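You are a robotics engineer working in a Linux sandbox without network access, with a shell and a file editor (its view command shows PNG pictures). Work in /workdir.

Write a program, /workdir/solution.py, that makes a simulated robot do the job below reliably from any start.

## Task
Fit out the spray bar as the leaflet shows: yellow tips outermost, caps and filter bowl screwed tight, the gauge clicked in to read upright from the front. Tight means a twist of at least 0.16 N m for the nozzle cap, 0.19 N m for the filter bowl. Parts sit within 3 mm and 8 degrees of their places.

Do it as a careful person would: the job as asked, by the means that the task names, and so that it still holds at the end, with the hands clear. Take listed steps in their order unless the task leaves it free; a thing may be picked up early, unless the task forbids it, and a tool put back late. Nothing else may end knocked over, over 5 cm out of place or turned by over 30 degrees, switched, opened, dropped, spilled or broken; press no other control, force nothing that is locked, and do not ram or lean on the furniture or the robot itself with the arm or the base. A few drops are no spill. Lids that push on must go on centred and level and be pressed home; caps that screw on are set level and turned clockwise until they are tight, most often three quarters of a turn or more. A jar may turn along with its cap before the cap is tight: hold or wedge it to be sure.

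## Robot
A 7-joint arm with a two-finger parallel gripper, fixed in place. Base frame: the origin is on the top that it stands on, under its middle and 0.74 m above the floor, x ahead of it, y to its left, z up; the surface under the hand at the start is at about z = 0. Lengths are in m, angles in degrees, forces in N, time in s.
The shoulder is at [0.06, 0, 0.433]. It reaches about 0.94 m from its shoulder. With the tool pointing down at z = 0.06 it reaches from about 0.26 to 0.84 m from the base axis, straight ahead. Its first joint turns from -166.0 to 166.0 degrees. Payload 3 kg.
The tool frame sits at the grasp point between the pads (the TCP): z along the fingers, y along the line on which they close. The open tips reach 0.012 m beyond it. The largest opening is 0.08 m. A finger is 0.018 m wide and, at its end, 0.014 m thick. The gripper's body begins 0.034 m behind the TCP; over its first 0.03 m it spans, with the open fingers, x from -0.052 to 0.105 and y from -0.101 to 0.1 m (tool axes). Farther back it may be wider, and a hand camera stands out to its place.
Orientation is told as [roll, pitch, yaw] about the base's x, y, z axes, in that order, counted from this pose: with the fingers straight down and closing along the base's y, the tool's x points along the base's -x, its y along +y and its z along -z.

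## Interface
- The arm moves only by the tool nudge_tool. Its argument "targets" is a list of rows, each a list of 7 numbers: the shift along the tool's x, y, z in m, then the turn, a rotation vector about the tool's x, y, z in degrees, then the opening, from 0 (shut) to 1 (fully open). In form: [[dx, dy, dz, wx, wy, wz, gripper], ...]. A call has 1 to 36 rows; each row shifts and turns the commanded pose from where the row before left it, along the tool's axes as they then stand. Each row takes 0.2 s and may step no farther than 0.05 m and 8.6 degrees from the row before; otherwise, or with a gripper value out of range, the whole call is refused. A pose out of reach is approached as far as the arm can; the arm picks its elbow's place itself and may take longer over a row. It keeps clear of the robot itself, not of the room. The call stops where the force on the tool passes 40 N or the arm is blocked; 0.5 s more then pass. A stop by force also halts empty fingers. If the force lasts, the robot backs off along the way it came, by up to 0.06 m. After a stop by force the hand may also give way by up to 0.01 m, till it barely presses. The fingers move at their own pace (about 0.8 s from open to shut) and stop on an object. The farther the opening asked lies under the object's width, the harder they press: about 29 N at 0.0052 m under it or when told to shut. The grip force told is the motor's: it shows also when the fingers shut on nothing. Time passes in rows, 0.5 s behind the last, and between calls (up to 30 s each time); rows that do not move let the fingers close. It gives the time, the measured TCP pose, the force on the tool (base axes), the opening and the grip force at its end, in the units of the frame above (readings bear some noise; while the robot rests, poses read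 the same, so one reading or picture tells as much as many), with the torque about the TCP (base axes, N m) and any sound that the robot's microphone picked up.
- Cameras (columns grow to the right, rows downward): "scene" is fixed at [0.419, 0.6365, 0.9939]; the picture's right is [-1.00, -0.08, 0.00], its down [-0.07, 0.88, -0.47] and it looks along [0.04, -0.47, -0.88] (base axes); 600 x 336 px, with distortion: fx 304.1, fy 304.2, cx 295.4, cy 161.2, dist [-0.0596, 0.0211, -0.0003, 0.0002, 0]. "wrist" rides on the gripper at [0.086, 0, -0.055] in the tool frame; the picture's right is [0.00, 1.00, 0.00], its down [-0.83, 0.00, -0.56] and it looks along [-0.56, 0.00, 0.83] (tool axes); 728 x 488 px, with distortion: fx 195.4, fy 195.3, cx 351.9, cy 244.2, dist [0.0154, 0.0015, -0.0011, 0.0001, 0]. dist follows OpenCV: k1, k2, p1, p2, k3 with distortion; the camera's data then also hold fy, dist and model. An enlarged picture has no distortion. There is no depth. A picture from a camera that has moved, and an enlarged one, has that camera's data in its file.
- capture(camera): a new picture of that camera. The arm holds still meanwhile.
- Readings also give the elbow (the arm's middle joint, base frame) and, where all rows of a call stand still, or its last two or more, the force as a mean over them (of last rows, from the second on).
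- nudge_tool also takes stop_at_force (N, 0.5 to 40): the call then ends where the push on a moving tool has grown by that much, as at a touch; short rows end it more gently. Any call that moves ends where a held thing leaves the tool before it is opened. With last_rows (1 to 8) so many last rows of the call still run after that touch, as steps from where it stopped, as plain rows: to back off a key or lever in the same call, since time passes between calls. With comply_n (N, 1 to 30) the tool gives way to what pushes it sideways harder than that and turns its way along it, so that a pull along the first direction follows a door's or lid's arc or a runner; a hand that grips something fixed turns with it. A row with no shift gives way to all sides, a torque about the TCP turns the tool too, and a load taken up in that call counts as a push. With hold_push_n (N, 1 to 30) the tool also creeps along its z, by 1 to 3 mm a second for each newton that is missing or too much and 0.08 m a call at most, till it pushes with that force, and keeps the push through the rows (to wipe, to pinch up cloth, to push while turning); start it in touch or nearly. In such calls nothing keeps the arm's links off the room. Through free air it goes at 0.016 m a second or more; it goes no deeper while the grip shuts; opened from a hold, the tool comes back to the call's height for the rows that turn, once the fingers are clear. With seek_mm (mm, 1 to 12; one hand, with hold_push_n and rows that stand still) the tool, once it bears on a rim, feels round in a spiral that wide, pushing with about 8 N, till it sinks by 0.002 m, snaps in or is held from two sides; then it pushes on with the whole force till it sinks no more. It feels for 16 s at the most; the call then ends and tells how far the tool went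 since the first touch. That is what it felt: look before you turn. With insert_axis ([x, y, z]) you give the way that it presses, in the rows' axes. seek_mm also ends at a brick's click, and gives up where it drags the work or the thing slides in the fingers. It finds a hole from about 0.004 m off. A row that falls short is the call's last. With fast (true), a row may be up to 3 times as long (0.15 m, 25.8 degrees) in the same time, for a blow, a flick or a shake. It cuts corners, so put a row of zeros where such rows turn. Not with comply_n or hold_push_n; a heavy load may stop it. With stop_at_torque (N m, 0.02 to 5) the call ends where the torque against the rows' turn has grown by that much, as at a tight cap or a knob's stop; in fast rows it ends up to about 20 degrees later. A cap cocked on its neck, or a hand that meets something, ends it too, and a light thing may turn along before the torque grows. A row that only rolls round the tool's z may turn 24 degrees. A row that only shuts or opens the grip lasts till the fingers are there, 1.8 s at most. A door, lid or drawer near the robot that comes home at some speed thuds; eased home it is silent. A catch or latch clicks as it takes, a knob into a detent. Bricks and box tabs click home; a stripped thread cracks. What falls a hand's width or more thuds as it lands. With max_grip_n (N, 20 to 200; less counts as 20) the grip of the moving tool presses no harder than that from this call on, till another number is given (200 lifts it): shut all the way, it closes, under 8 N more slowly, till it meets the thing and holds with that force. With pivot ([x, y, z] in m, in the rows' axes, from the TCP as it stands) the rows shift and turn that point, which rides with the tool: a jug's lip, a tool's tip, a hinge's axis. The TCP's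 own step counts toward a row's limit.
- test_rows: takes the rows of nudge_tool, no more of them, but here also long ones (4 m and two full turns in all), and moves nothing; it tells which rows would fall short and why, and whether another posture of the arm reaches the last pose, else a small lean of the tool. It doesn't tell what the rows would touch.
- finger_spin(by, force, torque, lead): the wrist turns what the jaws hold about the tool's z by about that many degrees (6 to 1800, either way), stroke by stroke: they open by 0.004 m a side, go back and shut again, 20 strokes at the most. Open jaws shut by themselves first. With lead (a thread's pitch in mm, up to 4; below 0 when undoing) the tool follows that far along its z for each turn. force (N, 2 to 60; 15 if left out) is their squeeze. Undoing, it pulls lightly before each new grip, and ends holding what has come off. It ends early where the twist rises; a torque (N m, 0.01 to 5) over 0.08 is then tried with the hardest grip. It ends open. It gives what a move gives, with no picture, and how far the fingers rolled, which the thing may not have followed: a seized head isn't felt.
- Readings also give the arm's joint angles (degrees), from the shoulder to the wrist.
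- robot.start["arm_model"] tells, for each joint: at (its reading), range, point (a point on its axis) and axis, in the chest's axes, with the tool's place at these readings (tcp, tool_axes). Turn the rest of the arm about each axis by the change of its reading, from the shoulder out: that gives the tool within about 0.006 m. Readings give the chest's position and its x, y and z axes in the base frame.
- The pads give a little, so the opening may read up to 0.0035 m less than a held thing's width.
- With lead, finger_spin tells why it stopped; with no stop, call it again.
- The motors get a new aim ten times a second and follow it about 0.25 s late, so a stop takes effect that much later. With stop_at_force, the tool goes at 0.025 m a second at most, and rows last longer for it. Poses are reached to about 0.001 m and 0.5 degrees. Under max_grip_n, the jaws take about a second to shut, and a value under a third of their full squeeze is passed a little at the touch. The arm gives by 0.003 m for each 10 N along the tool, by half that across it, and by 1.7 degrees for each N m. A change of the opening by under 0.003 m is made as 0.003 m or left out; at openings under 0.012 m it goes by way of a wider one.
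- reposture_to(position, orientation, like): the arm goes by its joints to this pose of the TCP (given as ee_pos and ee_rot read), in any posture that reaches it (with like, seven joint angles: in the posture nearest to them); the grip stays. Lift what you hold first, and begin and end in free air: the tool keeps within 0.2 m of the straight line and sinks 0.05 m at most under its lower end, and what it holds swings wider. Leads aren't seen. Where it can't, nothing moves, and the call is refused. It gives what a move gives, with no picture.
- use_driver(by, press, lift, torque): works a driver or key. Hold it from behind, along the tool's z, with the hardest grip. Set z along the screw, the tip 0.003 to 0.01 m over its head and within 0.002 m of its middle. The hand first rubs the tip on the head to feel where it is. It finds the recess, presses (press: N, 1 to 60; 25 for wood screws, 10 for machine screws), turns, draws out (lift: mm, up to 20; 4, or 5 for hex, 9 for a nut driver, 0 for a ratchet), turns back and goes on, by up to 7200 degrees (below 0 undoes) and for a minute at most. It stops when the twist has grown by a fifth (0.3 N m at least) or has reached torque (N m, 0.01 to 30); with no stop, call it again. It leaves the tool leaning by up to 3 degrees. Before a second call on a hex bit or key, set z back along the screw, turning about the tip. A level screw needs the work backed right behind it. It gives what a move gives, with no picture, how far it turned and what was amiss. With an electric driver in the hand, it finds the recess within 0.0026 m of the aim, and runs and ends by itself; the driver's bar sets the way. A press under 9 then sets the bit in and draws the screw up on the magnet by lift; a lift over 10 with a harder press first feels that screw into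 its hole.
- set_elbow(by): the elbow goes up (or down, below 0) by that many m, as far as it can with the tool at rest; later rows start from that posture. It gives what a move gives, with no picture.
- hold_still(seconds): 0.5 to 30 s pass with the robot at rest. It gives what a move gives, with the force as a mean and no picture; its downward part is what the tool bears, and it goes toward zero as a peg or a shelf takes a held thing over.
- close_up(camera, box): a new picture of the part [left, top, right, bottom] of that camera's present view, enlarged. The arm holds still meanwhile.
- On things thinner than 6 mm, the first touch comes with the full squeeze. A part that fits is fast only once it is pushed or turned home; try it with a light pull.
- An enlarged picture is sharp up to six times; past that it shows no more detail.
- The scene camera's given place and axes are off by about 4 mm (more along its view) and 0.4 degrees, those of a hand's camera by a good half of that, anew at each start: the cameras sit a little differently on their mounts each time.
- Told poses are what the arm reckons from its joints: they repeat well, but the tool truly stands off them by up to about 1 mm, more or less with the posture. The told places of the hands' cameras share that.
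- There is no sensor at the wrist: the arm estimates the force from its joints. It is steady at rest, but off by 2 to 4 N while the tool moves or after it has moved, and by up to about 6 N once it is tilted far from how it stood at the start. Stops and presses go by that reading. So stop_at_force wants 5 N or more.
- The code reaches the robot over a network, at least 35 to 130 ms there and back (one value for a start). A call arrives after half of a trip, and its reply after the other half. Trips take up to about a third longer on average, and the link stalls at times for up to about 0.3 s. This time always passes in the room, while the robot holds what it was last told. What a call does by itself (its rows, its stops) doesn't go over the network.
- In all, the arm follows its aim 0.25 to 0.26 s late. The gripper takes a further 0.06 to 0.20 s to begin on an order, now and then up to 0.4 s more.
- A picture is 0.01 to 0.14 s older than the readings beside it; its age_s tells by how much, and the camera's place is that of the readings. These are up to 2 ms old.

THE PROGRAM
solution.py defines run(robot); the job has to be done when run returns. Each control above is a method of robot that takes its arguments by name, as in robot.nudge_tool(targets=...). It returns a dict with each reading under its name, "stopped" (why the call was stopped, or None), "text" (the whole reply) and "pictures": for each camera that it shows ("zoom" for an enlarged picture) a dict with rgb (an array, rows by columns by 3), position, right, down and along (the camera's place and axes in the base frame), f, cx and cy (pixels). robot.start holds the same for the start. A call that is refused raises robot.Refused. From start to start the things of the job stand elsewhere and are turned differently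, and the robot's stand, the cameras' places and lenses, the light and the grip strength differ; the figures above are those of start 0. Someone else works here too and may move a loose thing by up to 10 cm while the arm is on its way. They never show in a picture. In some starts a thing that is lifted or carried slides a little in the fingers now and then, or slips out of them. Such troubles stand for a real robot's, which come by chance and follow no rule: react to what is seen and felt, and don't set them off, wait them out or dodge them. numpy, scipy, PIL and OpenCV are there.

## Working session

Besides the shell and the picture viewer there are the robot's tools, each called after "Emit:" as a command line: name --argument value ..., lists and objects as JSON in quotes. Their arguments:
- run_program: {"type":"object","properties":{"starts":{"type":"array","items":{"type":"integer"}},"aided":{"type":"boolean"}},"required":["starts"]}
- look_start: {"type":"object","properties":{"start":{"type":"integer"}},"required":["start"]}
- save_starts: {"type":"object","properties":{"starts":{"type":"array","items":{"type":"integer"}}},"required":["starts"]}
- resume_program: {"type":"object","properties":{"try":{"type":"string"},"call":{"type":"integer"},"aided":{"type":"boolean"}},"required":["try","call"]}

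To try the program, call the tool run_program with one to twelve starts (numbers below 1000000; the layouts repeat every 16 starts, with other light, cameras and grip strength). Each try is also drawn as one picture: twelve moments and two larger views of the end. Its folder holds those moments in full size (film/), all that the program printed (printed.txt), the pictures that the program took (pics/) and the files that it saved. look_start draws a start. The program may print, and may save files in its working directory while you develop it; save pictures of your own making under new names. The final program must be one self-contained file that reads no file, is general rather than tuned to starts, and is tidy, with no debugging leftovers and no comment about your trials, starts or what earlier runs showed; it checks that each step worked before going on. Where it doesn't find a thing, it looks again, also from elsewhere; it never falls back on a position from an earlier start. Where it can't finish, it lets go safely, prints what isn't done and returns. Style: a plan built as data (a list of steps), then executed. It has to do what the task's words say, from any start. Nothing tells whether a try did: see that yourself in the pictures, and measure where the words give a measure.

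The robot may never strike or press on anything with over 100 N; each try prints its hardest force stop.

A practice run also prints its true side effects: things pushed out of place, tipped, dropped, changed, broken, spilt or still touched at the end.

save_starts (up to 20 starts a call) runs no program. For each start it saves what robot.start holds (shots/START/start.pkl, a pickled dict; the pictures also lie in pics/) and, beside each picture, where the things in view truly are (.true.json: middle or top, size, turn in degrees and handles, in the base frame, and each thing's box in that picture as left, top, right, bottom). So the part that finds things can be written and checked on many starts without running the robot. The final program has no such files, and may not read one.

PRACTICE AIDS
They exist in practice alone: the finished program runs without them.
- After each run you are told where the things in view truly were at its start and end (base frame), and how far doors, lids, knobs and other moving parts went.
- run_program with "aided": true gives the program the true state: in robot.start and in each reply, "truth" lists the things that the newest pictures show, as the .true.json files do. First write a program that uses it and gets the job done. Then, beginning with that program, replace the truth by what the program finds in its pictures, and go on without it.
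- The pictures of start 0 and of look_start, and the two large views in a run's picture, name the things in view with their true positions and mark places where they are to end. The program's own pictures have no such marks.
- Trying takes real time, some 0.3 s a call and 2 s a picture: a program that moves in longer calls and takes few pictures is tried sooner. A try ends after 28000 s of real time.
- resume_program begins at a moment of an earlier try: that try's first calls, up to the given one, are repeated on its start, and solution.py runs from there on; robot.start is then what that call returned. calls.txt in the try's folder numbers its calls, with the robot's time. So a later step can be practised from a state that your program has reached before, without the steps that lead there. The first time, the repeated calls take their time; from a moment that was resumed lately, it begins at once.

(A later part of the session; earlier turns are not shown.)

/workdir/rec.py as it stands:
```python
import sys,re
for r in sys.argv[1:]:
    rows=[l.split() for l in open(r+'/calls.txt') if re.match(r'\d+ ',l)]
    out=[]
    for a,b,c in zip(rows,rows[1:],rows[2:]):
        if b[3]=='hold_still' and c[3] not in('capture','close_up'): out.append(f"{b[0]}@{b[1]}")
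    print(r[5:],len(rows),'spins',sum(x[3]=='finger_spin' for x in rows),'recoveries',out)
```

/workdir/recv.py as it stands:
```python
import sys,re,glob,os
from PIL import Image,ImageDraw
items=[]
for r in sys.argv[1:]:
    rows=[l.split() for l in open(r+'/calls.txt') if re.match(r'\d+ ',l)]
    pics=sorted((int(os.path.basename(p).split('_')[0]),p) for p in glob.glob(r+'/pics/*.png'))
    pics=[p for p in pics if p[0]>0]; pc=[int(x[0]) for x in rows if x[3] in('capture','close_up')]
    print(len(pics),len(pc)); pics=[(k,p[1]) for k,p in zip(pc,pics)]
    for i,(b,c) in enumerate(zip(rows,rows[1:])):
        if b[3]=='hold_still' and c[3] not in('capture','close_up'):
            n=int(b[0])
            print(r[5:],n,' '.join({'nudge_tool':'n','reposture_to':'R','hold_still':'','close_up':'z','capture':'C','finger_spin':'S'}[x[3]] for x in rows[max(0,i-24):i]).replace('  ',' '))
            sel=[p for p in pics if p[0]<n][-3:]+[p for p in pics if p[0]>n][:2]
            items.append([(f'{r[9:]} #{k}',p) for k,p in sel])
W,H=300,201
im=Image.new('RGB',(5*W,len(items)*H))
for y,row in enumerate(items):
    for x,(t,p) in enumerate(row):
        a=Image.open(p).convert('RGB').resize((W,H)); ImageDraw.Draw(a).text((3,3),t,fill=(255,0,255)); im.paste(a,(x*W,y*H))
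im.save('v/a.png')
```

Emit:
run_program --starts '[271,272,273,274,275,276,277,278,279,280,281,282]'

```text
start 271: the program ran to its end; ended at 1506 s after 846 calls; force stops 0; side effects: none; picture: runs/064_start271/film.png
truly, at the start (base frame, m): nozzle strainer middle [0.447, 0.594, 0.022], turned 25.0 degrees; nozzle seal middle [0.284, 0.687, 0.017], turned -90.0 degrees; yellow spray tip middle [0.327, -0.092, 0.011], turned -114.0 degrees; nozzle strainer middle [0.036, 0.449, 0.022], turned 115.0 degrees; nozzle seal middle [0.284, 0.642, 0.017], turned -90.0 degrees; blue spray tip middle [0.223, -0.198, 0.011], turned -179.0 degrees; nozzle strainer middle [0.261, 0.359, 0.026], turned -113.0 degrees; nozzle seal middle [0.284, 0.597, 0.017], turned -90.0 degrees; blue spray tip middle [0.263, 0.01, 0.011], turned -104.0 degrees; nozzle strainer middle [0.333, 0.208, 0.026], turned 75.0 degrees; nozzle seal middle [0.284, 0.553, 0.017], turned -90.0 degrees; yellow spray tip middle [0.244, -0.04, 0.011], turned -72.0 degrees; filter element middle [0.546, 0.631, 0.028], turned -133.0 degrees; nozzle cap middle [0.329, -0.011, 0.014], turned -98.0 degrees; nozzle cap middle [0.48, -0.083, 0.014], turned -168.0 degrees; nozzle cap middle [0.513, 0.008, 0.014], turned -74.0 degrees
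truly, at the end (base frame, m): yellow spray tip middle [0.3, 0.168, 0.097], turned -55.0 degrees; blue spray tip middle [0.3, 0.234, 0.097], turned -78.0 degrees; blue spray tip middle [0.3, 0.298, 0.097], turned -104.0 degrees; yellow spray tip middle [0.3, 0.363, 0.097], turned -51.0 degrees; filter element middle [0.3, 0.438, 0.072], turned 116.0 degrees; nozzle cap middle [0.3, 0.363, 0.08], turned -41.0 degrees; nozzle cap middle [0.3, 0.168, 0.079], turned 135.0 degrees; nozzle cap middle [0.3, 0.298, 0.079], turned 171.0 degrees; nozzle cap middle [0.3, 0.233, 0.079], turned -140.0 degrees; filter bowl middle [0.3, 0.437, 0.082], turned -116.0 degrees; pressure gauge middle [0.3, 0.1, 0.072], turned -90.0 degrees; leaflet middle [0.502, 0.298, 0.133], turned -87.0 degrees

start 272: the program ran to its end; ended at 1558 s after 875 calls; force stops 0; side effects: none; picture: runs/064_start272/film.png
truly, at the start (base frame, m): nozzle strainer middle [0.378, 0.166, 0.022], turned 48.0 degrees; nozzle seal middle [0.687, 0.286, 0.017], turned -135.0 degrees; nozzle strainer middle [0.605, 0.024, 0.022], turned 160.0 degrees; nozzle seal middle [0.655, 0.254, 0.017], turned -135.0 degrees; blue spray tip middle [0.196, -0.266, 0.011], turned 174.0 degrees; nozzle strainer middle [0.388, 0.233, 0.022], turned 172.0 degrees; nozzle seal middle [0.623, 0.222, 0.017], turned -135.0 degrees; blue spray tip middle [0.175, -0.215, 0.011], turned -165.0 degrees; nozzle strainer middle [0.829, 0.14, 0.022], turned 47.0 degrees; nozzle seal middle [0.591, 0.19, 0.017], turned -135.0 degrees; filter element middle [0.548, 0.387, 0.028], turned -129.0 degrees; nozzle cap middle [0.24, -0.226, 0.014], turned -151.0 degrees; nozzle cap middle [0.14, -0.313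, 0.014], turned -141.0 degrees; nozzle cap middle [0.372, -0.352, 0.014], turned -138.0 degrees; nozzle cap middle [0.294, -0.308, 0.014], turned 63.0 degrees; filter bowl middle [0.347, 0.087, 0.023], turned 11.0 degrees
truly, at the end (base frame, m): yellow spray tip middle [0.468, 0.045, 0.097], turned -163.0 degrees; blue spray tip middle [0.376, -0.047, 0.097], turned -137.0 degrees; blue spray tip middle [0.422, -0.002, 0.097], turned -106.0 degrees; yellow spray tip middle [0.331, -0.093, 0.097], turned -62.0 degrees; filter element middle [0.522, 0.097, 0.072], turned -159.0 degrees; nozzle cap middle [0.469, 0.045, 0.079], turned -166.0 degrees; nozzle cap middle [0.377, -0.047, 0.079], turned -173.0 degrees; nozzle cap middle [0.331, -0.093, 0.079], turned -154.0 degrees; nozzle cap middle [0.423, -0.001, 0.079], turned 16.0 degrees; filter bowl middle [0.521, 0.097, 0.082], turned -169.0 degrees; pressure gauge middle [0.283, -0.141, 0.072], turned -135.0 degrees; leaflet middle [0.597, -0.207, 0.133], turned -135.0 degrees

start 273: the program ran to its end; ended at 1724 s after 956 calls; force stops 0; side effects: none; picture: runs/064_start273/film.png
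truly, at the start (base frame, m): nozzle strainer middle [0.747, -0.488, 0.022], turned -161.0 degrees; nozzle seal middle [0.787, -0.284, 0.017], turned 180.0 degrees; yellow spray tip middle [0.146, -0.166, 0.011], turned -109.0 degrees; nozzle strainer middle [0.733, -0.197, 0.022], turned -104.0 degrees; nozzle seal middle [0.742, -0.284, 0.017], turned 180.0 degrees; blue spray tip middle [-0.067, -0.384, 0.011], turned -167.0 degrees; nozzle strainer middle [0.565, -0.183, 0.022], turned -172.0 degrees; nozzle seal middle [0.697, -0.284, 0.017], turned 180.0 degrees; blue spray tip middle [0.123, -0.223, 0.011], turned -152.0 degrees; nozzle strainer middle [0.321, -0.205, 0.022], turned 72.0 degrees; nozzle seal middle [0.652, -0.284, 0.017], turned 180.0 degrees; yellow spray tip middle [0.093, -0.4, 0.011], turned 179.0 degrees; filter element middle [0.602, -0.348, 0.028], turned -172.0 degrees; nozzle cap middle [0.178, -0.47, 0.014], turned -168.0 degrees; nozzle cap middle [-0.008, -0.317, 0.014], turned 74.0 degrees; nozzle cap middle [0.105, -0.325, 0.014], turned -168.0 degrees
truly, at the end (base frame, m): yellow spray tip middle [0.268, -0.3, 0.097], turned -129.0 degrees; blue spray tip middle [0.333, -0.299, 0.097], turned -108.0 degrees; blue spray tip middle [0.398, -0.3, 0.097], turned 98.0 degrees; yellow spray tip middle [0.463, -0.3, 0.097], turned -131.0 degrees; filter element middle [0.537, -0.301, 0.072], turned -172.0 degrees; nozzle cap middle [0.463, -0.3, 0.08], turned -176.0 degrees; nozzle cap middle [0.333, -0.3, 0.079], turned 22.0 degrees; nozzle cap middle [0.398, -0.3, 0.08], turned -98.0 degrees; nozzle cap middle [0.268, -0.3, 0.079], turned 155.0 degrees; filter bowl middle [0.537, -0.3, 0.082], turned 169.0 degrees; pressure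 gauge middle [0.2, -0.3, 0.072], turned 180.0 degrees; leaflet middle [0.467, -0.53, 0.133], turned -173.0 degrees

start 274: the program ran to its end; ended at 1561 s after 854 calls; force stops 0; side effects: none; picture: runs/064_start274/film.png
truly, at the start (base frame, m): nozzle strainer middle [0.431, 0.41, 0.022], turned 102.0 degrees; nozzle seal middle [0.284, 0.687, 0.017], turned -90.0 degrees; yellow spray tip middle [0.155, 0.063, 0.011], turned -98.0 degrees; nozzle strainer middle [0.391, 0.467, 0.022], turned -6.0 degrees; nozzle seal middle [0.284, 0.642, 0.017], turned -90.0 degrees; blue spray tip middle [0.144, -0.17, 0.011], turned -87.0 degrees; nozzle strainer middle [0.202, 0.737, 0.022], turned 171.0 degrees; nozzle seal middle [0.284, 0.597, 0.017], turned -90.0 degrees; blue spray tip middle [0.387, 0.111, 0.011], turned -71.0 degrees; nozzle strainer middle [0.222, 0.278, 0.022], turned 155.0 degrees; nozzle seal middle [0.284, 0.553, 0.017], turned -90.0 degrees; yellow spray tip middle [0.26, -0.07, 0.011], turned -80.0 degrees; filter element middle [0.396, 0.303, 0.028], turned -81.0 degrees; nozzle cap middle [0.461, -0.003, 0.014], turned -86.0 degrees; nozzle cap middle [0.209, -0.103, 0.014], turned -92.0 degrees; nozzle cap middle [0.337, 0.02, 0.014], turned -60.0 degrees
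truly, at the end (base frame, m): yellow spray tip middle [0.3, 0.169, 0.097], turned 11.0 degrees; blue spray tip middle [0.3, 0.234, 0.097], turned -17.0 degrees; blue spray tip middle [0.3, 0.298, 0.097], turned -42.0 degrees; yellow spray tip middle [0.3, 0.363, 0.097], turned -41.0 degrees; filter element middle [0.3, 0.438, 0.072], turned -51.0 degrees; nozzle cap middle [0.3, 0.298, 0.079], turned -136.0 degrees; nozzle cap middle [0.3, 0.168, 0.079], turned 23.0 degrees; nozzle cap middle [0.3, 0.363, 0.079], turned -128.0 degrees; nozzle cap middle [0.3, 0.233, 0.079], turned -106.0 degrees; filter bowl middle [0.3, 0.437, 0.082], turned 113.0 degrees; pressure gauge middle [0.3, 0.1, 0.072], turned -90.0 degrees; leaflet middle [0.557, 0.364, 0.133], turned -91.0 degrees

start 275: the program ran to its end; ended at 1545 s after 857 calls; force stops 0; side effects: none; picture: runs/064_start275/film.png
truly, at the start (base frame, m): nozzle strainer middle [0.817, -0.384, 0.022], turned 32.0 degrees; nozzle seal middle [0.787, -0.284, 0.017], turned 180.0 degrees; yellow spray tip middle [0.125, -0.167, 0.011], turned -180.0 degrees; nozzle strainer middle [0.701, -0.162, 0.022], turned -108.0 degrees; nozzle seal middle [0.742, -0.284, 0.017], turned 180.0 degrees; blue spray tip middle [-0.06, -0.257, 0.011], turned -176.0 degrees; nozzle strainer middle [0.446, -0.413, 0.022], turned 14.0 degrees; nozzle seal middle [0.697, -0.284, 0.017], turned 180.0 degrees; nozzle strainer middle [0.552, -0.395, 0.022], turned -100.0 degrees; nozzle seal middle [0.652, -0.284, 0.017], turned 180.0 degrees; yellow spray tip middle [0.023, -0.238, 0.011], turned -178.0 degrees; filter element middle [0.875, -0.185, 0.028], turned -18.0 degrees; nozzle cap middle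 [0.075, -0.215, 0.014], turned -164.0 degrees; nozzle cap middle [-0.001, -0.325, 0.014], turned 168.0 degrees; nozzle cap middle [0.124, -0.389, 0.014], turned -10.0 degrees; nozzle cap middle [0.064, -0.318, 0.014], turned -15.0 degrees
truly, at the end (base frame, m): yellow spray tip middle [0.269, -0.3, 0.097], turned 170.0 degrees; blue spray tip middle [0.398, -0.3, 0.097], turned -95.0 degrees; blue spray tip middle [0.333, -0.3, 0.097], turned 171.0 degrees; yellow spray tip middle [0.464, -0.3, 0.097], turned -109.0 degrees; filter element middle [0.537, -0.299, 0.072], turned -88.0 degrees; nozzle cap middle [0.398, -0.3, 0.079], turned -17.0 degrees; nozzle cap middle [0.268, -0.3, 0.079], turned 118.0 degrees; nozzle cap middle [0.463, -0.3, 0.079], turned -71.0 degrees; nozzle cap middle [0.333, -0.3, 0.079], turned 6.0 degrees; filter bowl middle [0.537, -0.3, 0.082], turned 160.0 degrees; pressure gauge middle [0.2, -0.3, 0.072], turned 180.0 degrees; leaflet middle [0.396, -0.575, 0.133], turned 179.0 degrees

start 276: the program ran to its end; ended at 1681 s after 872 calls; force stops 1, the hardest at 40 N; side effects: none; picture: runs/064_start276/film.png
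truly, at the start (base frame, m): nozzle strainer middle [0.384, 0.24, 0.022], turned -65.0 degrees; nozzle seal middle [0.284, 0.487, 0.017], turned -90.0 degrees; yellow spray tip middle [0.399, -0.219, 0.011], turned -125.0 degrees; nozzle strainer middle [0.381, 0.414, 0.022], turned 19.0 degrees; nozzle seal middle [0.284, 0.442, 0.017], turned -90.0 degrees; blue spray tip middle [0.332, -0.25, 0.011], turned -81.0 degrees; nozzle strainer middle [0.332, 0.234, 0.026], turned -70.0 degrees; nozzle seal middle [0.284, 0.397, 0.017], turned -90.0 degrees; nozzle strainer middle [0.187, 0.052, 0.022], turned 114.0 degrees; nozzle seal middle [0.284, 0.353, 0.017], turned -90.0 degrees; filter element middle [0.111, 0.379, 0.028], turned -6.0 degrees; nozzle cap middle [0.328, -0.168, 0.014], turned -96.0 degrees; nozzle cap middle [0.401, -0.135, 0.014], turned -94.0 degrees; nozzle cap middle [0.345, -0.301, 0.014], turned -4.0 degrees; filter bowl middle [0.204, 0.14, 0.023], turned 0.0 degrees; pressure gauge middle [0.19, -0.075, 0.031], turned -90.0 degrees
truly, at the end (base frame, m): yellow spray tip middle [0.299, 0.163, 0.097], turned -65.0 degrees; blue spray tip middle [0.3, 0.033, 0.097], turned -31.0 degrees; blue spray tip middle [0.3, 0.098, 0.097], turned -55.0 degrees; yellow spray tip middle [0.3, -0.032, 0.097], turned -53.0 degrees; filter element middle [0.3, 0.237, 0.072], turned -46.0 degrees; nozzle cap middle [0.3, 0.098, 0.079], turned -100.0 degrees; nozzle cap middle [0.3, -0.032, 0.079], turned 162.0 degrees; nozzle cap middle [0.3, 0.163, 0.079], turned -178.0 degrees; nozzle cap middle [0.3, 0.033, 0.08], turned -14.0 degrees; filter bowl middle [0.3, 0.237, 0.082], turned -147.0 degrees; pressure gauge middle [0.3, -0.1, 0.072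], turned -90.0 degrees; leaflet middle [0.52, 0.122, 0.133], turned -90.0 degrees

start 277: the program ran to its end; ended at 1427 s after 743 calls; force stops 1, the hardest at 40 N; side effects: none; picture: runs/064_start277/film.png
truly, at the start (base frame, m): nozzle strainer middle [0.468, 0.178, 0.022], turned 28.0 degrees; nozzle seal middle [0.687, 0.285, 0.017], turned -135.0 degrees; yellow spray tip middle [0.169, -0.242, 0.011], turned 84.0 degrees; nozzle strainer middle [0.766, 0.133, 0.022], turned -17.0 degrees; nozzle seal middle [0.655, 0.253, 0.017], turned -135.0 degrees; blue spray tip middle [0.229, -0.336, 0.011], turned 62.0 degrees; nozzle strainer middle [0.637, 0.081, 0.022], turned -52.0 degrees; nozzle seal middle [0.623, 0.222, 0.017], turned -135.0 degrees; blue spray tip middle [0.384, -0.179, 0.011], turned -23.0 degrees; nozzle strainer middle [0.478, -0.075, 0.022], turned 14.0 degrees; nozzle seal middle [0.591, 0.19, 0.017], turned -135.0 degrees; yellow spray tip middle [0.17, -0.133, 0.011], turned -97.0 degrees; filter element middle [0.538, 0.232, 0.028], turned -57.0 degrees; nozzle cap middle [0.133, -0.187, 0.014], turned -137.0 degrees; nozzle cap middle [0.238, -0.238, 0.014], turned -134.0 degrees; nozzle cap middle [0.302, -0.276, 0.014], turned -140.0 degrees
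truly, at the end (base frame, m): yellow spray tip middle [0.468, 0.044, 0.097], turned 172.0 degrees; blue spray tip middle [0.377, -0.047, 0.097], turned 112.0 degrees; blue spray tip middle [0.423, -0.001, 0.097], turned 7.0 degrees; yellow spray tip middle [0.331, -0.094, 0.097], turned -77.0 degrees; filter element middle [0.522, 0.097, 0.072], turned -77.0 degrees; nozzle cap middle [0.331, -0.093, 0.079], turned -21.0 degrees; nozzle cap middle [0.423, -0.001, 0.079], turned -128.0 degrees; nozzle cap middle [0.469, 0.045, 0.079], turned 28.0 degrees; nozzle cap middle [0.377, -0.047, 0.079], turned 158.0 degrees; filter bowl middle [0.521, 0.097, 0.082], turned 74.0 degrees; pressure gauge middle [0.283, -0.141, 0.072], turned -136.0 degrees; leaflet middle [0.549, -0.245, 0.133], turned -132.0 degrees

start 278: the program ran to its end; ended at 1497 s after 802 calls; force stops 0; side effects: none; picture: runs/064_start278/film.png
truly, at the start (base frame, m): nozzle strainer middle [0.547, 0.235, 0.022], turned 130.0 degrees; nozzle seal middle [0.687, 0.286, 0.017], turned -135.0 degrees; yellow spray tip middle [0.195, -0.272, 0.011], turned -142.0 degrees; nozzle strainer middle [0.643, 0.074, 0.022], turned -176.0 degrees; nozzle seal middle [0.655, 0.254, 0.017], turned -135.0 degrees; blue spray tip middle [0.195, -0.345, 0.011], turned -145.0 degrees; nozzle strainer middle [0.761, 0.135, 0.022], turned -120.0 degrees; nozzle seal middle [0.623, 0.222, 0.017], turned -135.0 degrees; blue spray tip middle [0.222, -0.235, 0.011], turned 138.0 degrees; nozzle strainer middle [0.46, 0.295, 0.022], turned -17.0 degrees; nozzle seal middle [0.591, 0.19, 0.017], turned -135.0 degrees; yellow spray tip middle [0.081, -0.258, 0.011], turned 71.0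 degrees; filter element middle [0.788, 0.342, 0.028], turned 129.0 degrees; nozzle cap middle [0.167, -0.136, 0.014], turned -112.0 degrees; nozzle cap middle [0.1, -0.197, 0.014], turned -157.0 degrees; nozzle cap middle [0.307, -0.229, 0.014], turned -134.0 degrees
truly, at the end (base frame, m): yellow spray tip middle [0.469, 0.044, 0.097], turned -52.0 degrees; blue spray tip middle [0.377, -0.047, 0.097], turned -55.0 degrees; blue spray tip middle [0.423, -0.002, 0.097], turned -162.0 degrees; yellow spray tip middle [0.331, -0.093, 0.097], turned 141.0 degrees; filter element middle [0.521, 0.097, 0.072], turned 109.0 degrees; nozzle cap middle [0.331, -0.093, 0.079], turned 174.0 degrees; nozzle cap middle [0.377, -0.047, 0.08], turned 80.0 degrees; nozzle cap middle [0.469, 0.045, 0.079], turned 163.0 degrees; nozzle cap middle [0.423, -0.001, 0.079], turned 121.0 degrees; filter bowl middle [0.521, 0.097, 0.082], turned -167.0 degrees; pressure gauge middle [0.283, -0.141, 0.072], turned -136.0 degrees; leaflet middle [0.596, -0.188, 0.133], turned -134.0 degrees

start 279: the program ran to its end; ended at 1493 s after 816 calls; force stops 0; side effects: none; picture: runs/064_start279/film.png
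truly, at the start (base frame, m): nozzle strainer middle [0.282, 0.757, 0.022], turned 68.0 degrees; nozzle seal middle [0.284, 0.687, 0.017], turned -90.0 degrees; yellow spray tip middle [0.171, 0.033, 0.011], turned -118.0 degrees; nozzle strainer middle [0.224, 0.543, 0.022], turned -135.0 degrees; nozzle seal middle [0.284, 0.642, 0.017], turned -90.0 degrees; blue spray tip middle [0.192, -0.175, 0.011], turned -81.0 degrees; nozzle seal middle [0.284, 0.597, 0.017], turned -90.0 degrees; blue spray tip middle [0.282, 0.05, 0.011], turned -71.0 degrees; nozzle strainer middle [0.198, 0.251, 0.022], turned -19.0 degrees; nozzle seal middle [0.284, 0.553, 0.017], turned -90.0 degrees; yellow spray tip middle [0.28, 0.0, 0.011], turned -76.0 degrees; filter element middle [0.396, 0.284, 0.028], turned 153.0 degrees; nozzle cap middle [0.336, 0.036, 0.014], turned -115.0 degrees; nozzle cap middle [0.315, -0.055, 0.014], turned -88.0 degrees; nozzle cap middle [0.46, 0.05, 0.014], turned -89.0 degrees; nozzle cap middle [0.487, -0.071, 0.014], turned -13.0 degrees
truly, at the end (base frame, m): yellow spray tip middle [0.301, 0.168, 0.097], turned -67.0 degrees; blue spray tip middle [0.3, 0.298, 0.097], turned 49.0 degrees; blue spray tip middle [0.301, 0.233, 0.097], turned 58.0 degrees; yellow spray tip middle [0.3, 0.363, 0.097], turned -87.0 degrees; filter element middle [0.301, 0.437, 0.072], turned -177.0 degrees; nozzle cap middle [0.3, 0.363, 0.079], turned -89.0 degrees; nozzle cap middle [0.3, 0.298, 0.08], turned -54.0 degrees; nozzle cap middle [0.3, 0.168, 0.079], turned -65.0 degrees; nozzle cap middle [0.3, 0.233, 0.079], turned -65.0 degrees; filter bowl middle [0.3, 0.437, 0.082], turned -117.0 degrees; pressure gauge middle [0.3, 0.1, 0.072],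 turned -90.0 degrees; leaflet middle [0.539, 0.297, 0.133], turned -90.0 degrees

start 280: the program ran to its end; ended at 1585 s after 830 calls; force stops 0; side effects: none; picture: runs/064_start280/film.png
truly, at the start (base frame, m): nozzle strainer middle [0.633, 0.177, 0.022], turned 95.0 degrees; nozzle seal middle [0.757, 0.427, 0.017], turned -135.0 degrees; yellow spray tip middle [0.413, -0.088, 0.011], turned -103.0 degrees; nozzle strainer middle [0.599, 0.125, 0.022], turned 38.0 degrees; nozzle seal middle [0.726, 0.395, 0.017], turned -135.0 degrees; blue spray tip middle [0.168, -0.051, 0.011], turned -155.0 degrees; nozzle strainer middle [0.461, 0.419, 0.022], turned 85.0 degrees; nozzle seal middle [0.694, 0.363, 0.017], turned -135.0 degrees; blue spray tip middle [0.307, -0.035, 0.011], turned -101.0 degrees; nozzle strainer middle [0.865, 0.172, 0.022], turned -86.0 degrees; nozzle seal middle [0.662, 0.332, 0.017], turned -135.0 degrees; yellow spray tip middle [0.216, -0.191, 0.011], turned -142.0 degrees; filter element middle [0.399, 0.132, 0.028], turned 81.0 degrees; nozzle cap middle [0.239, 0.002, 0.014], turned -121.0 degrees; nozzle cap middle [0.265, -0.113, 0.014], turned 129.0 degrees; nozzle cap middle [0.362, -0.154, 0.014], turned 17.0 degrees
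truly, at the end (base frame, m): yellow spray tip middle [0.54, 0.186, 0.097], turned -63.0 degrees; blue spray tip middle [0.448, 0.094, 0.097], turned -175.0 degrees; blue spray tip middle [0.493, 0.14, 0.097], turned 50.0 degrees; yellow spray tip middle [0.402, 0.048, 0.097], turned -82.0 degrees; filter element middle [0.592, 0.238, 0.072], turned -29.0 degrees; nozzle cap middle [0.539, 0.186, 0.079], turned -53.0 degrees; nozzle cap middle [0.448, 0.094, 0.079], turned 73.0 degrees; nozzle cap middle [0.494, 0.14, 0.079], turned 173.0 degrees; nozzle cap middle [0.402, 0.048, 0.079], turned -116.0 degrees; filter bowl middle [0.592, 0.239, 0.082], turned 20.0 degrees; pressure gauge middle [0.354, 0.0, 0.072], turned -135.0 degrees; leaflet middle [0.655, -0.085, 0.133], turned -135.0 degrees

start 281: the program ran to its end; ended at 1581 s after 898 calls; force stops 0; side effects: none; picture: runs/064_start281/film.png
truly, at the start (base frame, m): nozzle strainer middle [0.562, 0.015, 0.022], turned -172.0 degrees; nozzle seal middle [0.687, 0.286, 0.017], turned -135.0 degrees; yellow spray tip middle [0.145, -0.215, 0.011], turned -107.0 degrees; nozzle strainer middle [0.496, 0.184, 0.022], turned -135.0 degrees; nozzle seal middle [0.655, 0.254, 0.017], turned -135.0 degrees; blue spray tip middle [0.054, -0.31, 0.011], turned -116.0 degrees; nozzle strainer middle [0.392, 0.255, 0.022], turned 125.0 degrees; nozzle seal middle [0.623, 0.222, 0.017], turned -135.0 degrees; blue spray tip middle [0.219, -0.161, 0.011], turned -128.0 degrees; nozzle strainer middle [0.46, -0.102, 0.022], turned 36.0 degrees; nozzle seal middle [0.591, 0.19, 0.017], turned -135.0 degrees; yellow spray tip middle [0.083, -0.177, 0.011], turned -139.0 degrees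; filter element middle [0.731, 0.378, 0.028], turned -35.0 degrees; nozzle cap middle [0.149, -0.141, 0.014], turned -107.0 degrees; nozzle cap middle [0.173, -0.297, 0.014], turned -156.0 degrees; nozzle cap middle [0.331, -0.297, 0.014], turned -145.0 degrees
truly, at the end (base frame, m): yellow spray tip middle [0.469, 0.045, 0.097], turned -39.0 degrees; blue spray tip middle [0.423, -0.001, 0.097], turned -26.0 degrees; blue spray tip middle [0.378, -0.047, 0.097], turned -72.0 degrees; yellow spray tip middle [0.332, -0.093, 0.097], turned -69.0 degrees; filter element middle [0.522, 0.097, 0.072], turned -56.0 degrees; nozzle cap middle [0.331, -0.093, 0.079], turned -99.0 degrees; nozzle cap middle [0.377, -0.047, 0.079], turned 160.0 degrees; nozzle cap middle [0.469, 0.045, 0.079], turned 177.0 degrees; nozzle cap middle [0.423, -0.001, 0.079], turned -160.0 degrees; filter bowl middle [0.521, 0.097, 0.082], turned -176.0 degrees; pressure gauge middle [0.283, -0.141, 0.072], turned -135.0 degrees; leaflet middle [0.659, -0.135, 0.133], turned -136.0 degrees

start 282: the program ran to its end; ended at 1528 s after 873 calls; force stops 0; side effects: none; picture: runs/064_start282/film.png
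truly, at the start (base frame, m): nozzle strainer middle [0.743, -0.45, 0.022], turned -61.0 degrees; nozzle seal middle [0.837, -0.284, 0.017], turned 180.0 degrees; yellow spray tip middle [0.111, -0.388, 0.011], turned 151.0 degrees; nozzle strainer middle [0.606, -0.387, 0.022], turned 64.0 degrees; nozzle seal middle [0.792, -0.284, 0.017], turned 180.0 degrees; blue spray tip middle [-0.041, -0.241, 0.011], turned -35.0 degrees; nozzle strainer middle [0.612, -0.194, 0.022], turned -22.0 degrees; nozzle seal middle [0.747, -0.284, 0.017], turned 180.0 degrees; blue spray tip middle [0.173, -0.171, 0.011], turned -176.0 degrees; nozzle strainer middle [0.881, -0.231, 0.022], turned 148.0 degrees; nozzle seal middle [0.702, -0.284, 0.017], turned 180.0 degrees; yellow spray tip middle [0.018, -0.213, 0.011], turned 149.0 degrees; filter element middle [0.674, -0.03, 0.028], turned -37.0 degrees; nozzle cap middle [0.25, -0.423, 0.014], turned -148.0 degrees; nozzle cap middle [0.098, -0.216, 0.014], turned 155.0 degrees; nozzle cap middle [0.125, -0.33, 0.014], turned -25.0 degrees
truly, at the end (base frame, m): yellow spray tip middle [0.513, -0.3, 0.097], turned -158.0 degrees; blue spray tip middle [0.384, -0.3, 0.097], turned 35.0 degrees; blue spray tip middle [0.448, -0.3, 0.097], turned 145.0 degrees; yellow spray tip middle [0.319, -0.3, 0.097], turned -131.0 degrees; filter element middle [0.588, -0.3, 0.072], turned -67.0 degrees; nozzle cap middle [0.513, -0.3, 0.079], turned 156.0 degrees; nozzle cap middle [0.383, -0.3, 0.079], turned -54.0 degrees; nozzle cap middle [0.448, -0.3, 0.079], turned -86.0 degrees; nozzle cap middle [0.318, -0.3, 0.079], turned 126.0 degrees; filter bowl middle [0.587, -0.3, 0.082], turned 168.0 degrees; pressure gauge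 middle [0.25, -0.3, 0.072], turned -180.0 degrees; leaflet middle [0.432, -0.572, 0.133], turned -179.0 degrees
```

```bash
cd /workdir; cat runs/064_*/printed.txt | wc -c; md5sum solution.py runs/064_start282/solution.py runs/060_start259/solution.py; python rec.py runs/064_*; python recv.py runs/064_* | grep start
```

```text
0
8c380dfee05592913400c825fdaea46a  solution.py
8c380dfee05592913400c825fdaea46a  runs/064_start282/solution.py
8c380dfee05592913400c825fdaea46a  runs/060_start259/solution.py
064_start271 846 spins 15 recoveries ['704@1207.3']
064_start272 871 spins 15 recoveries []
064_start273 956 spins 16 recoveries ['827@1451.3']
064_start274 853 spins 15 recoveries ['214@221.3']
064_start275 857 spins 16 recoveries ['731@1277.1']
064_start276 862 spins 12 recoveries []
064_start277 743 spins 15 recoveries []
064_start278 802 spins 15 recoveries []
064_start279 808 spins 15 recoveries []
064_start280 830 spins 15 recoveries []
064_start281 895 spins 14 recoveries ['479@668.5', '677@1104.0']
064_start282 873 spins 15 recoveries ['744@1266.3']
064_start271 704 n n z R R R z z n n n n S S S n n n z n
064_start273 827 n n n n z R R z n n n n n C n R R C z
064_start274 214 n n n n n n n n z n R R C z n n n z n n
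064_start275 731 n n n n z R R z n n n n n C n R R C z
064_start281 479 n n n z n R R C z n n n z n n n n z R
064_start281 677 n R R C z n n n z n n n n z R R z z
064_start282 744  z n n n z n n R n n n n n C n R R C z
```

View /workdir/v/a.png

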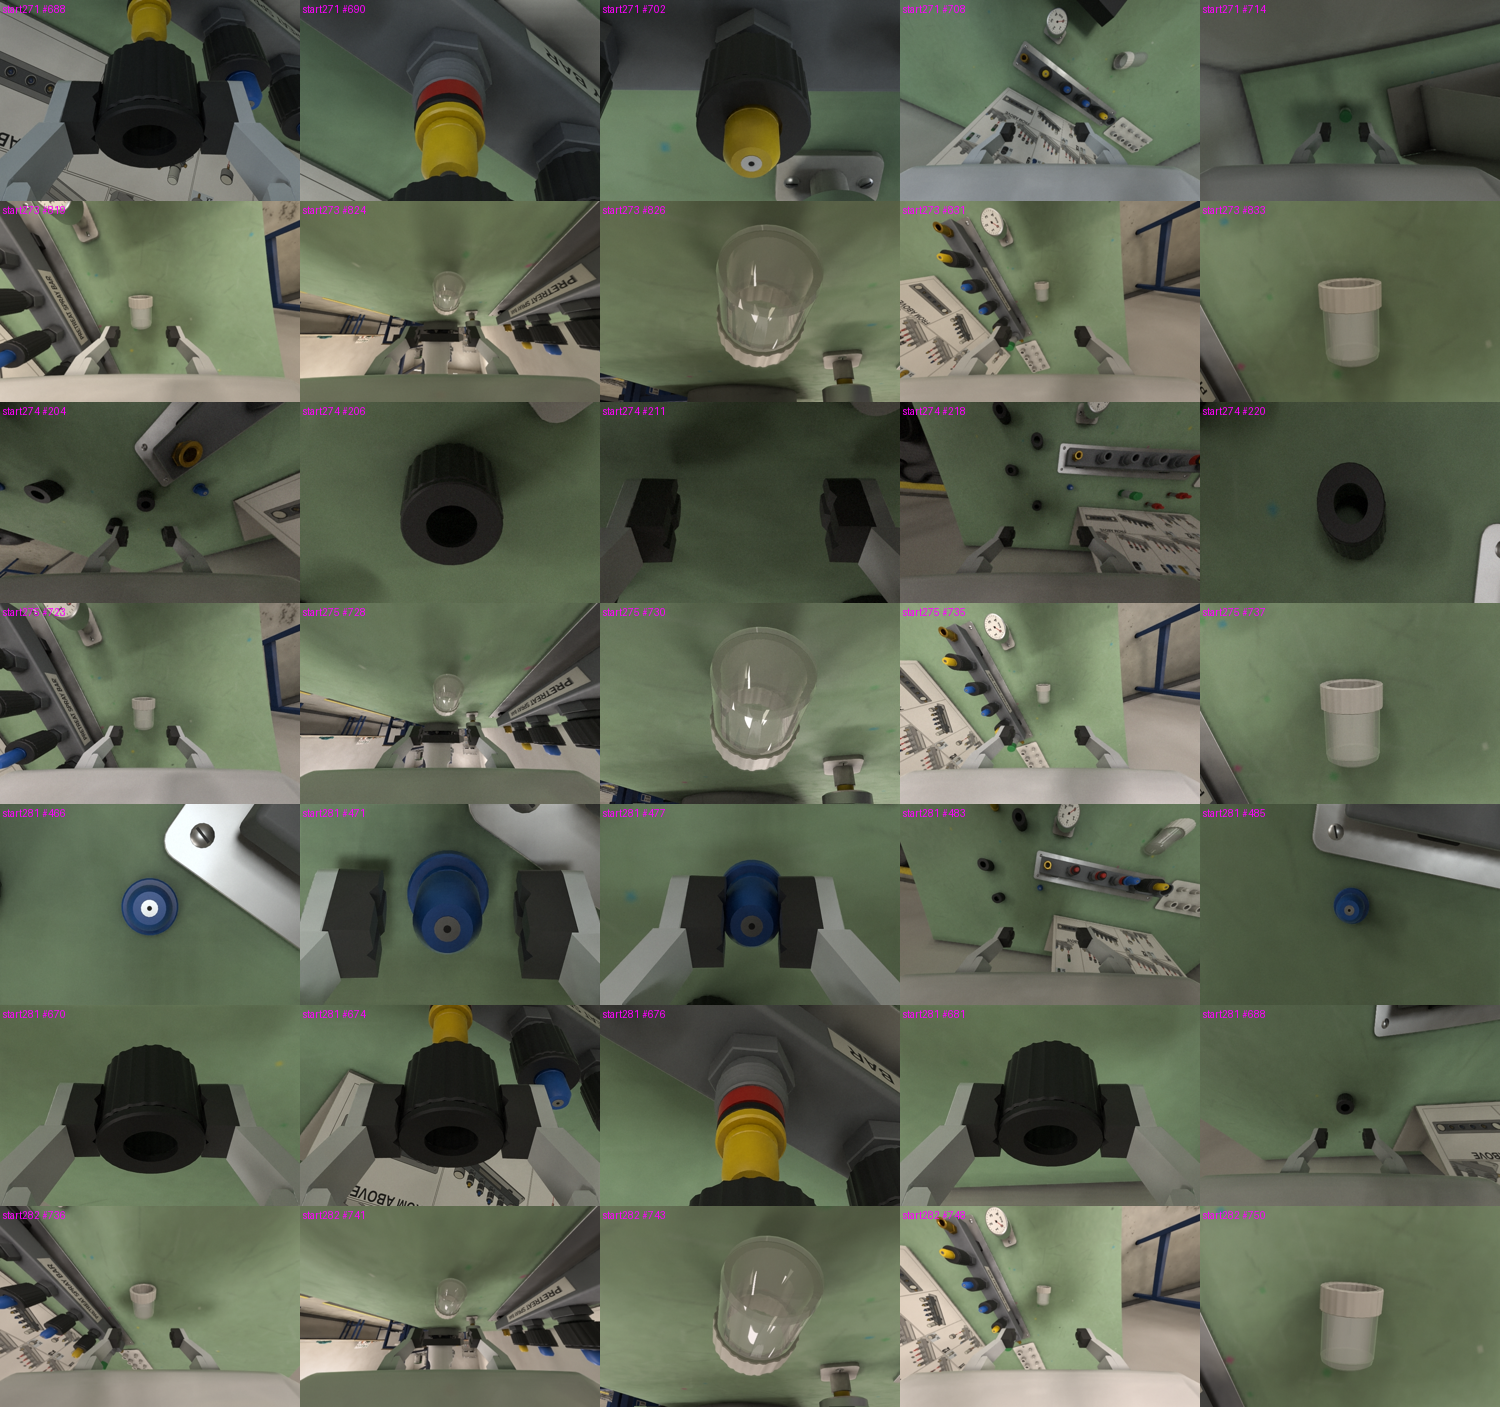

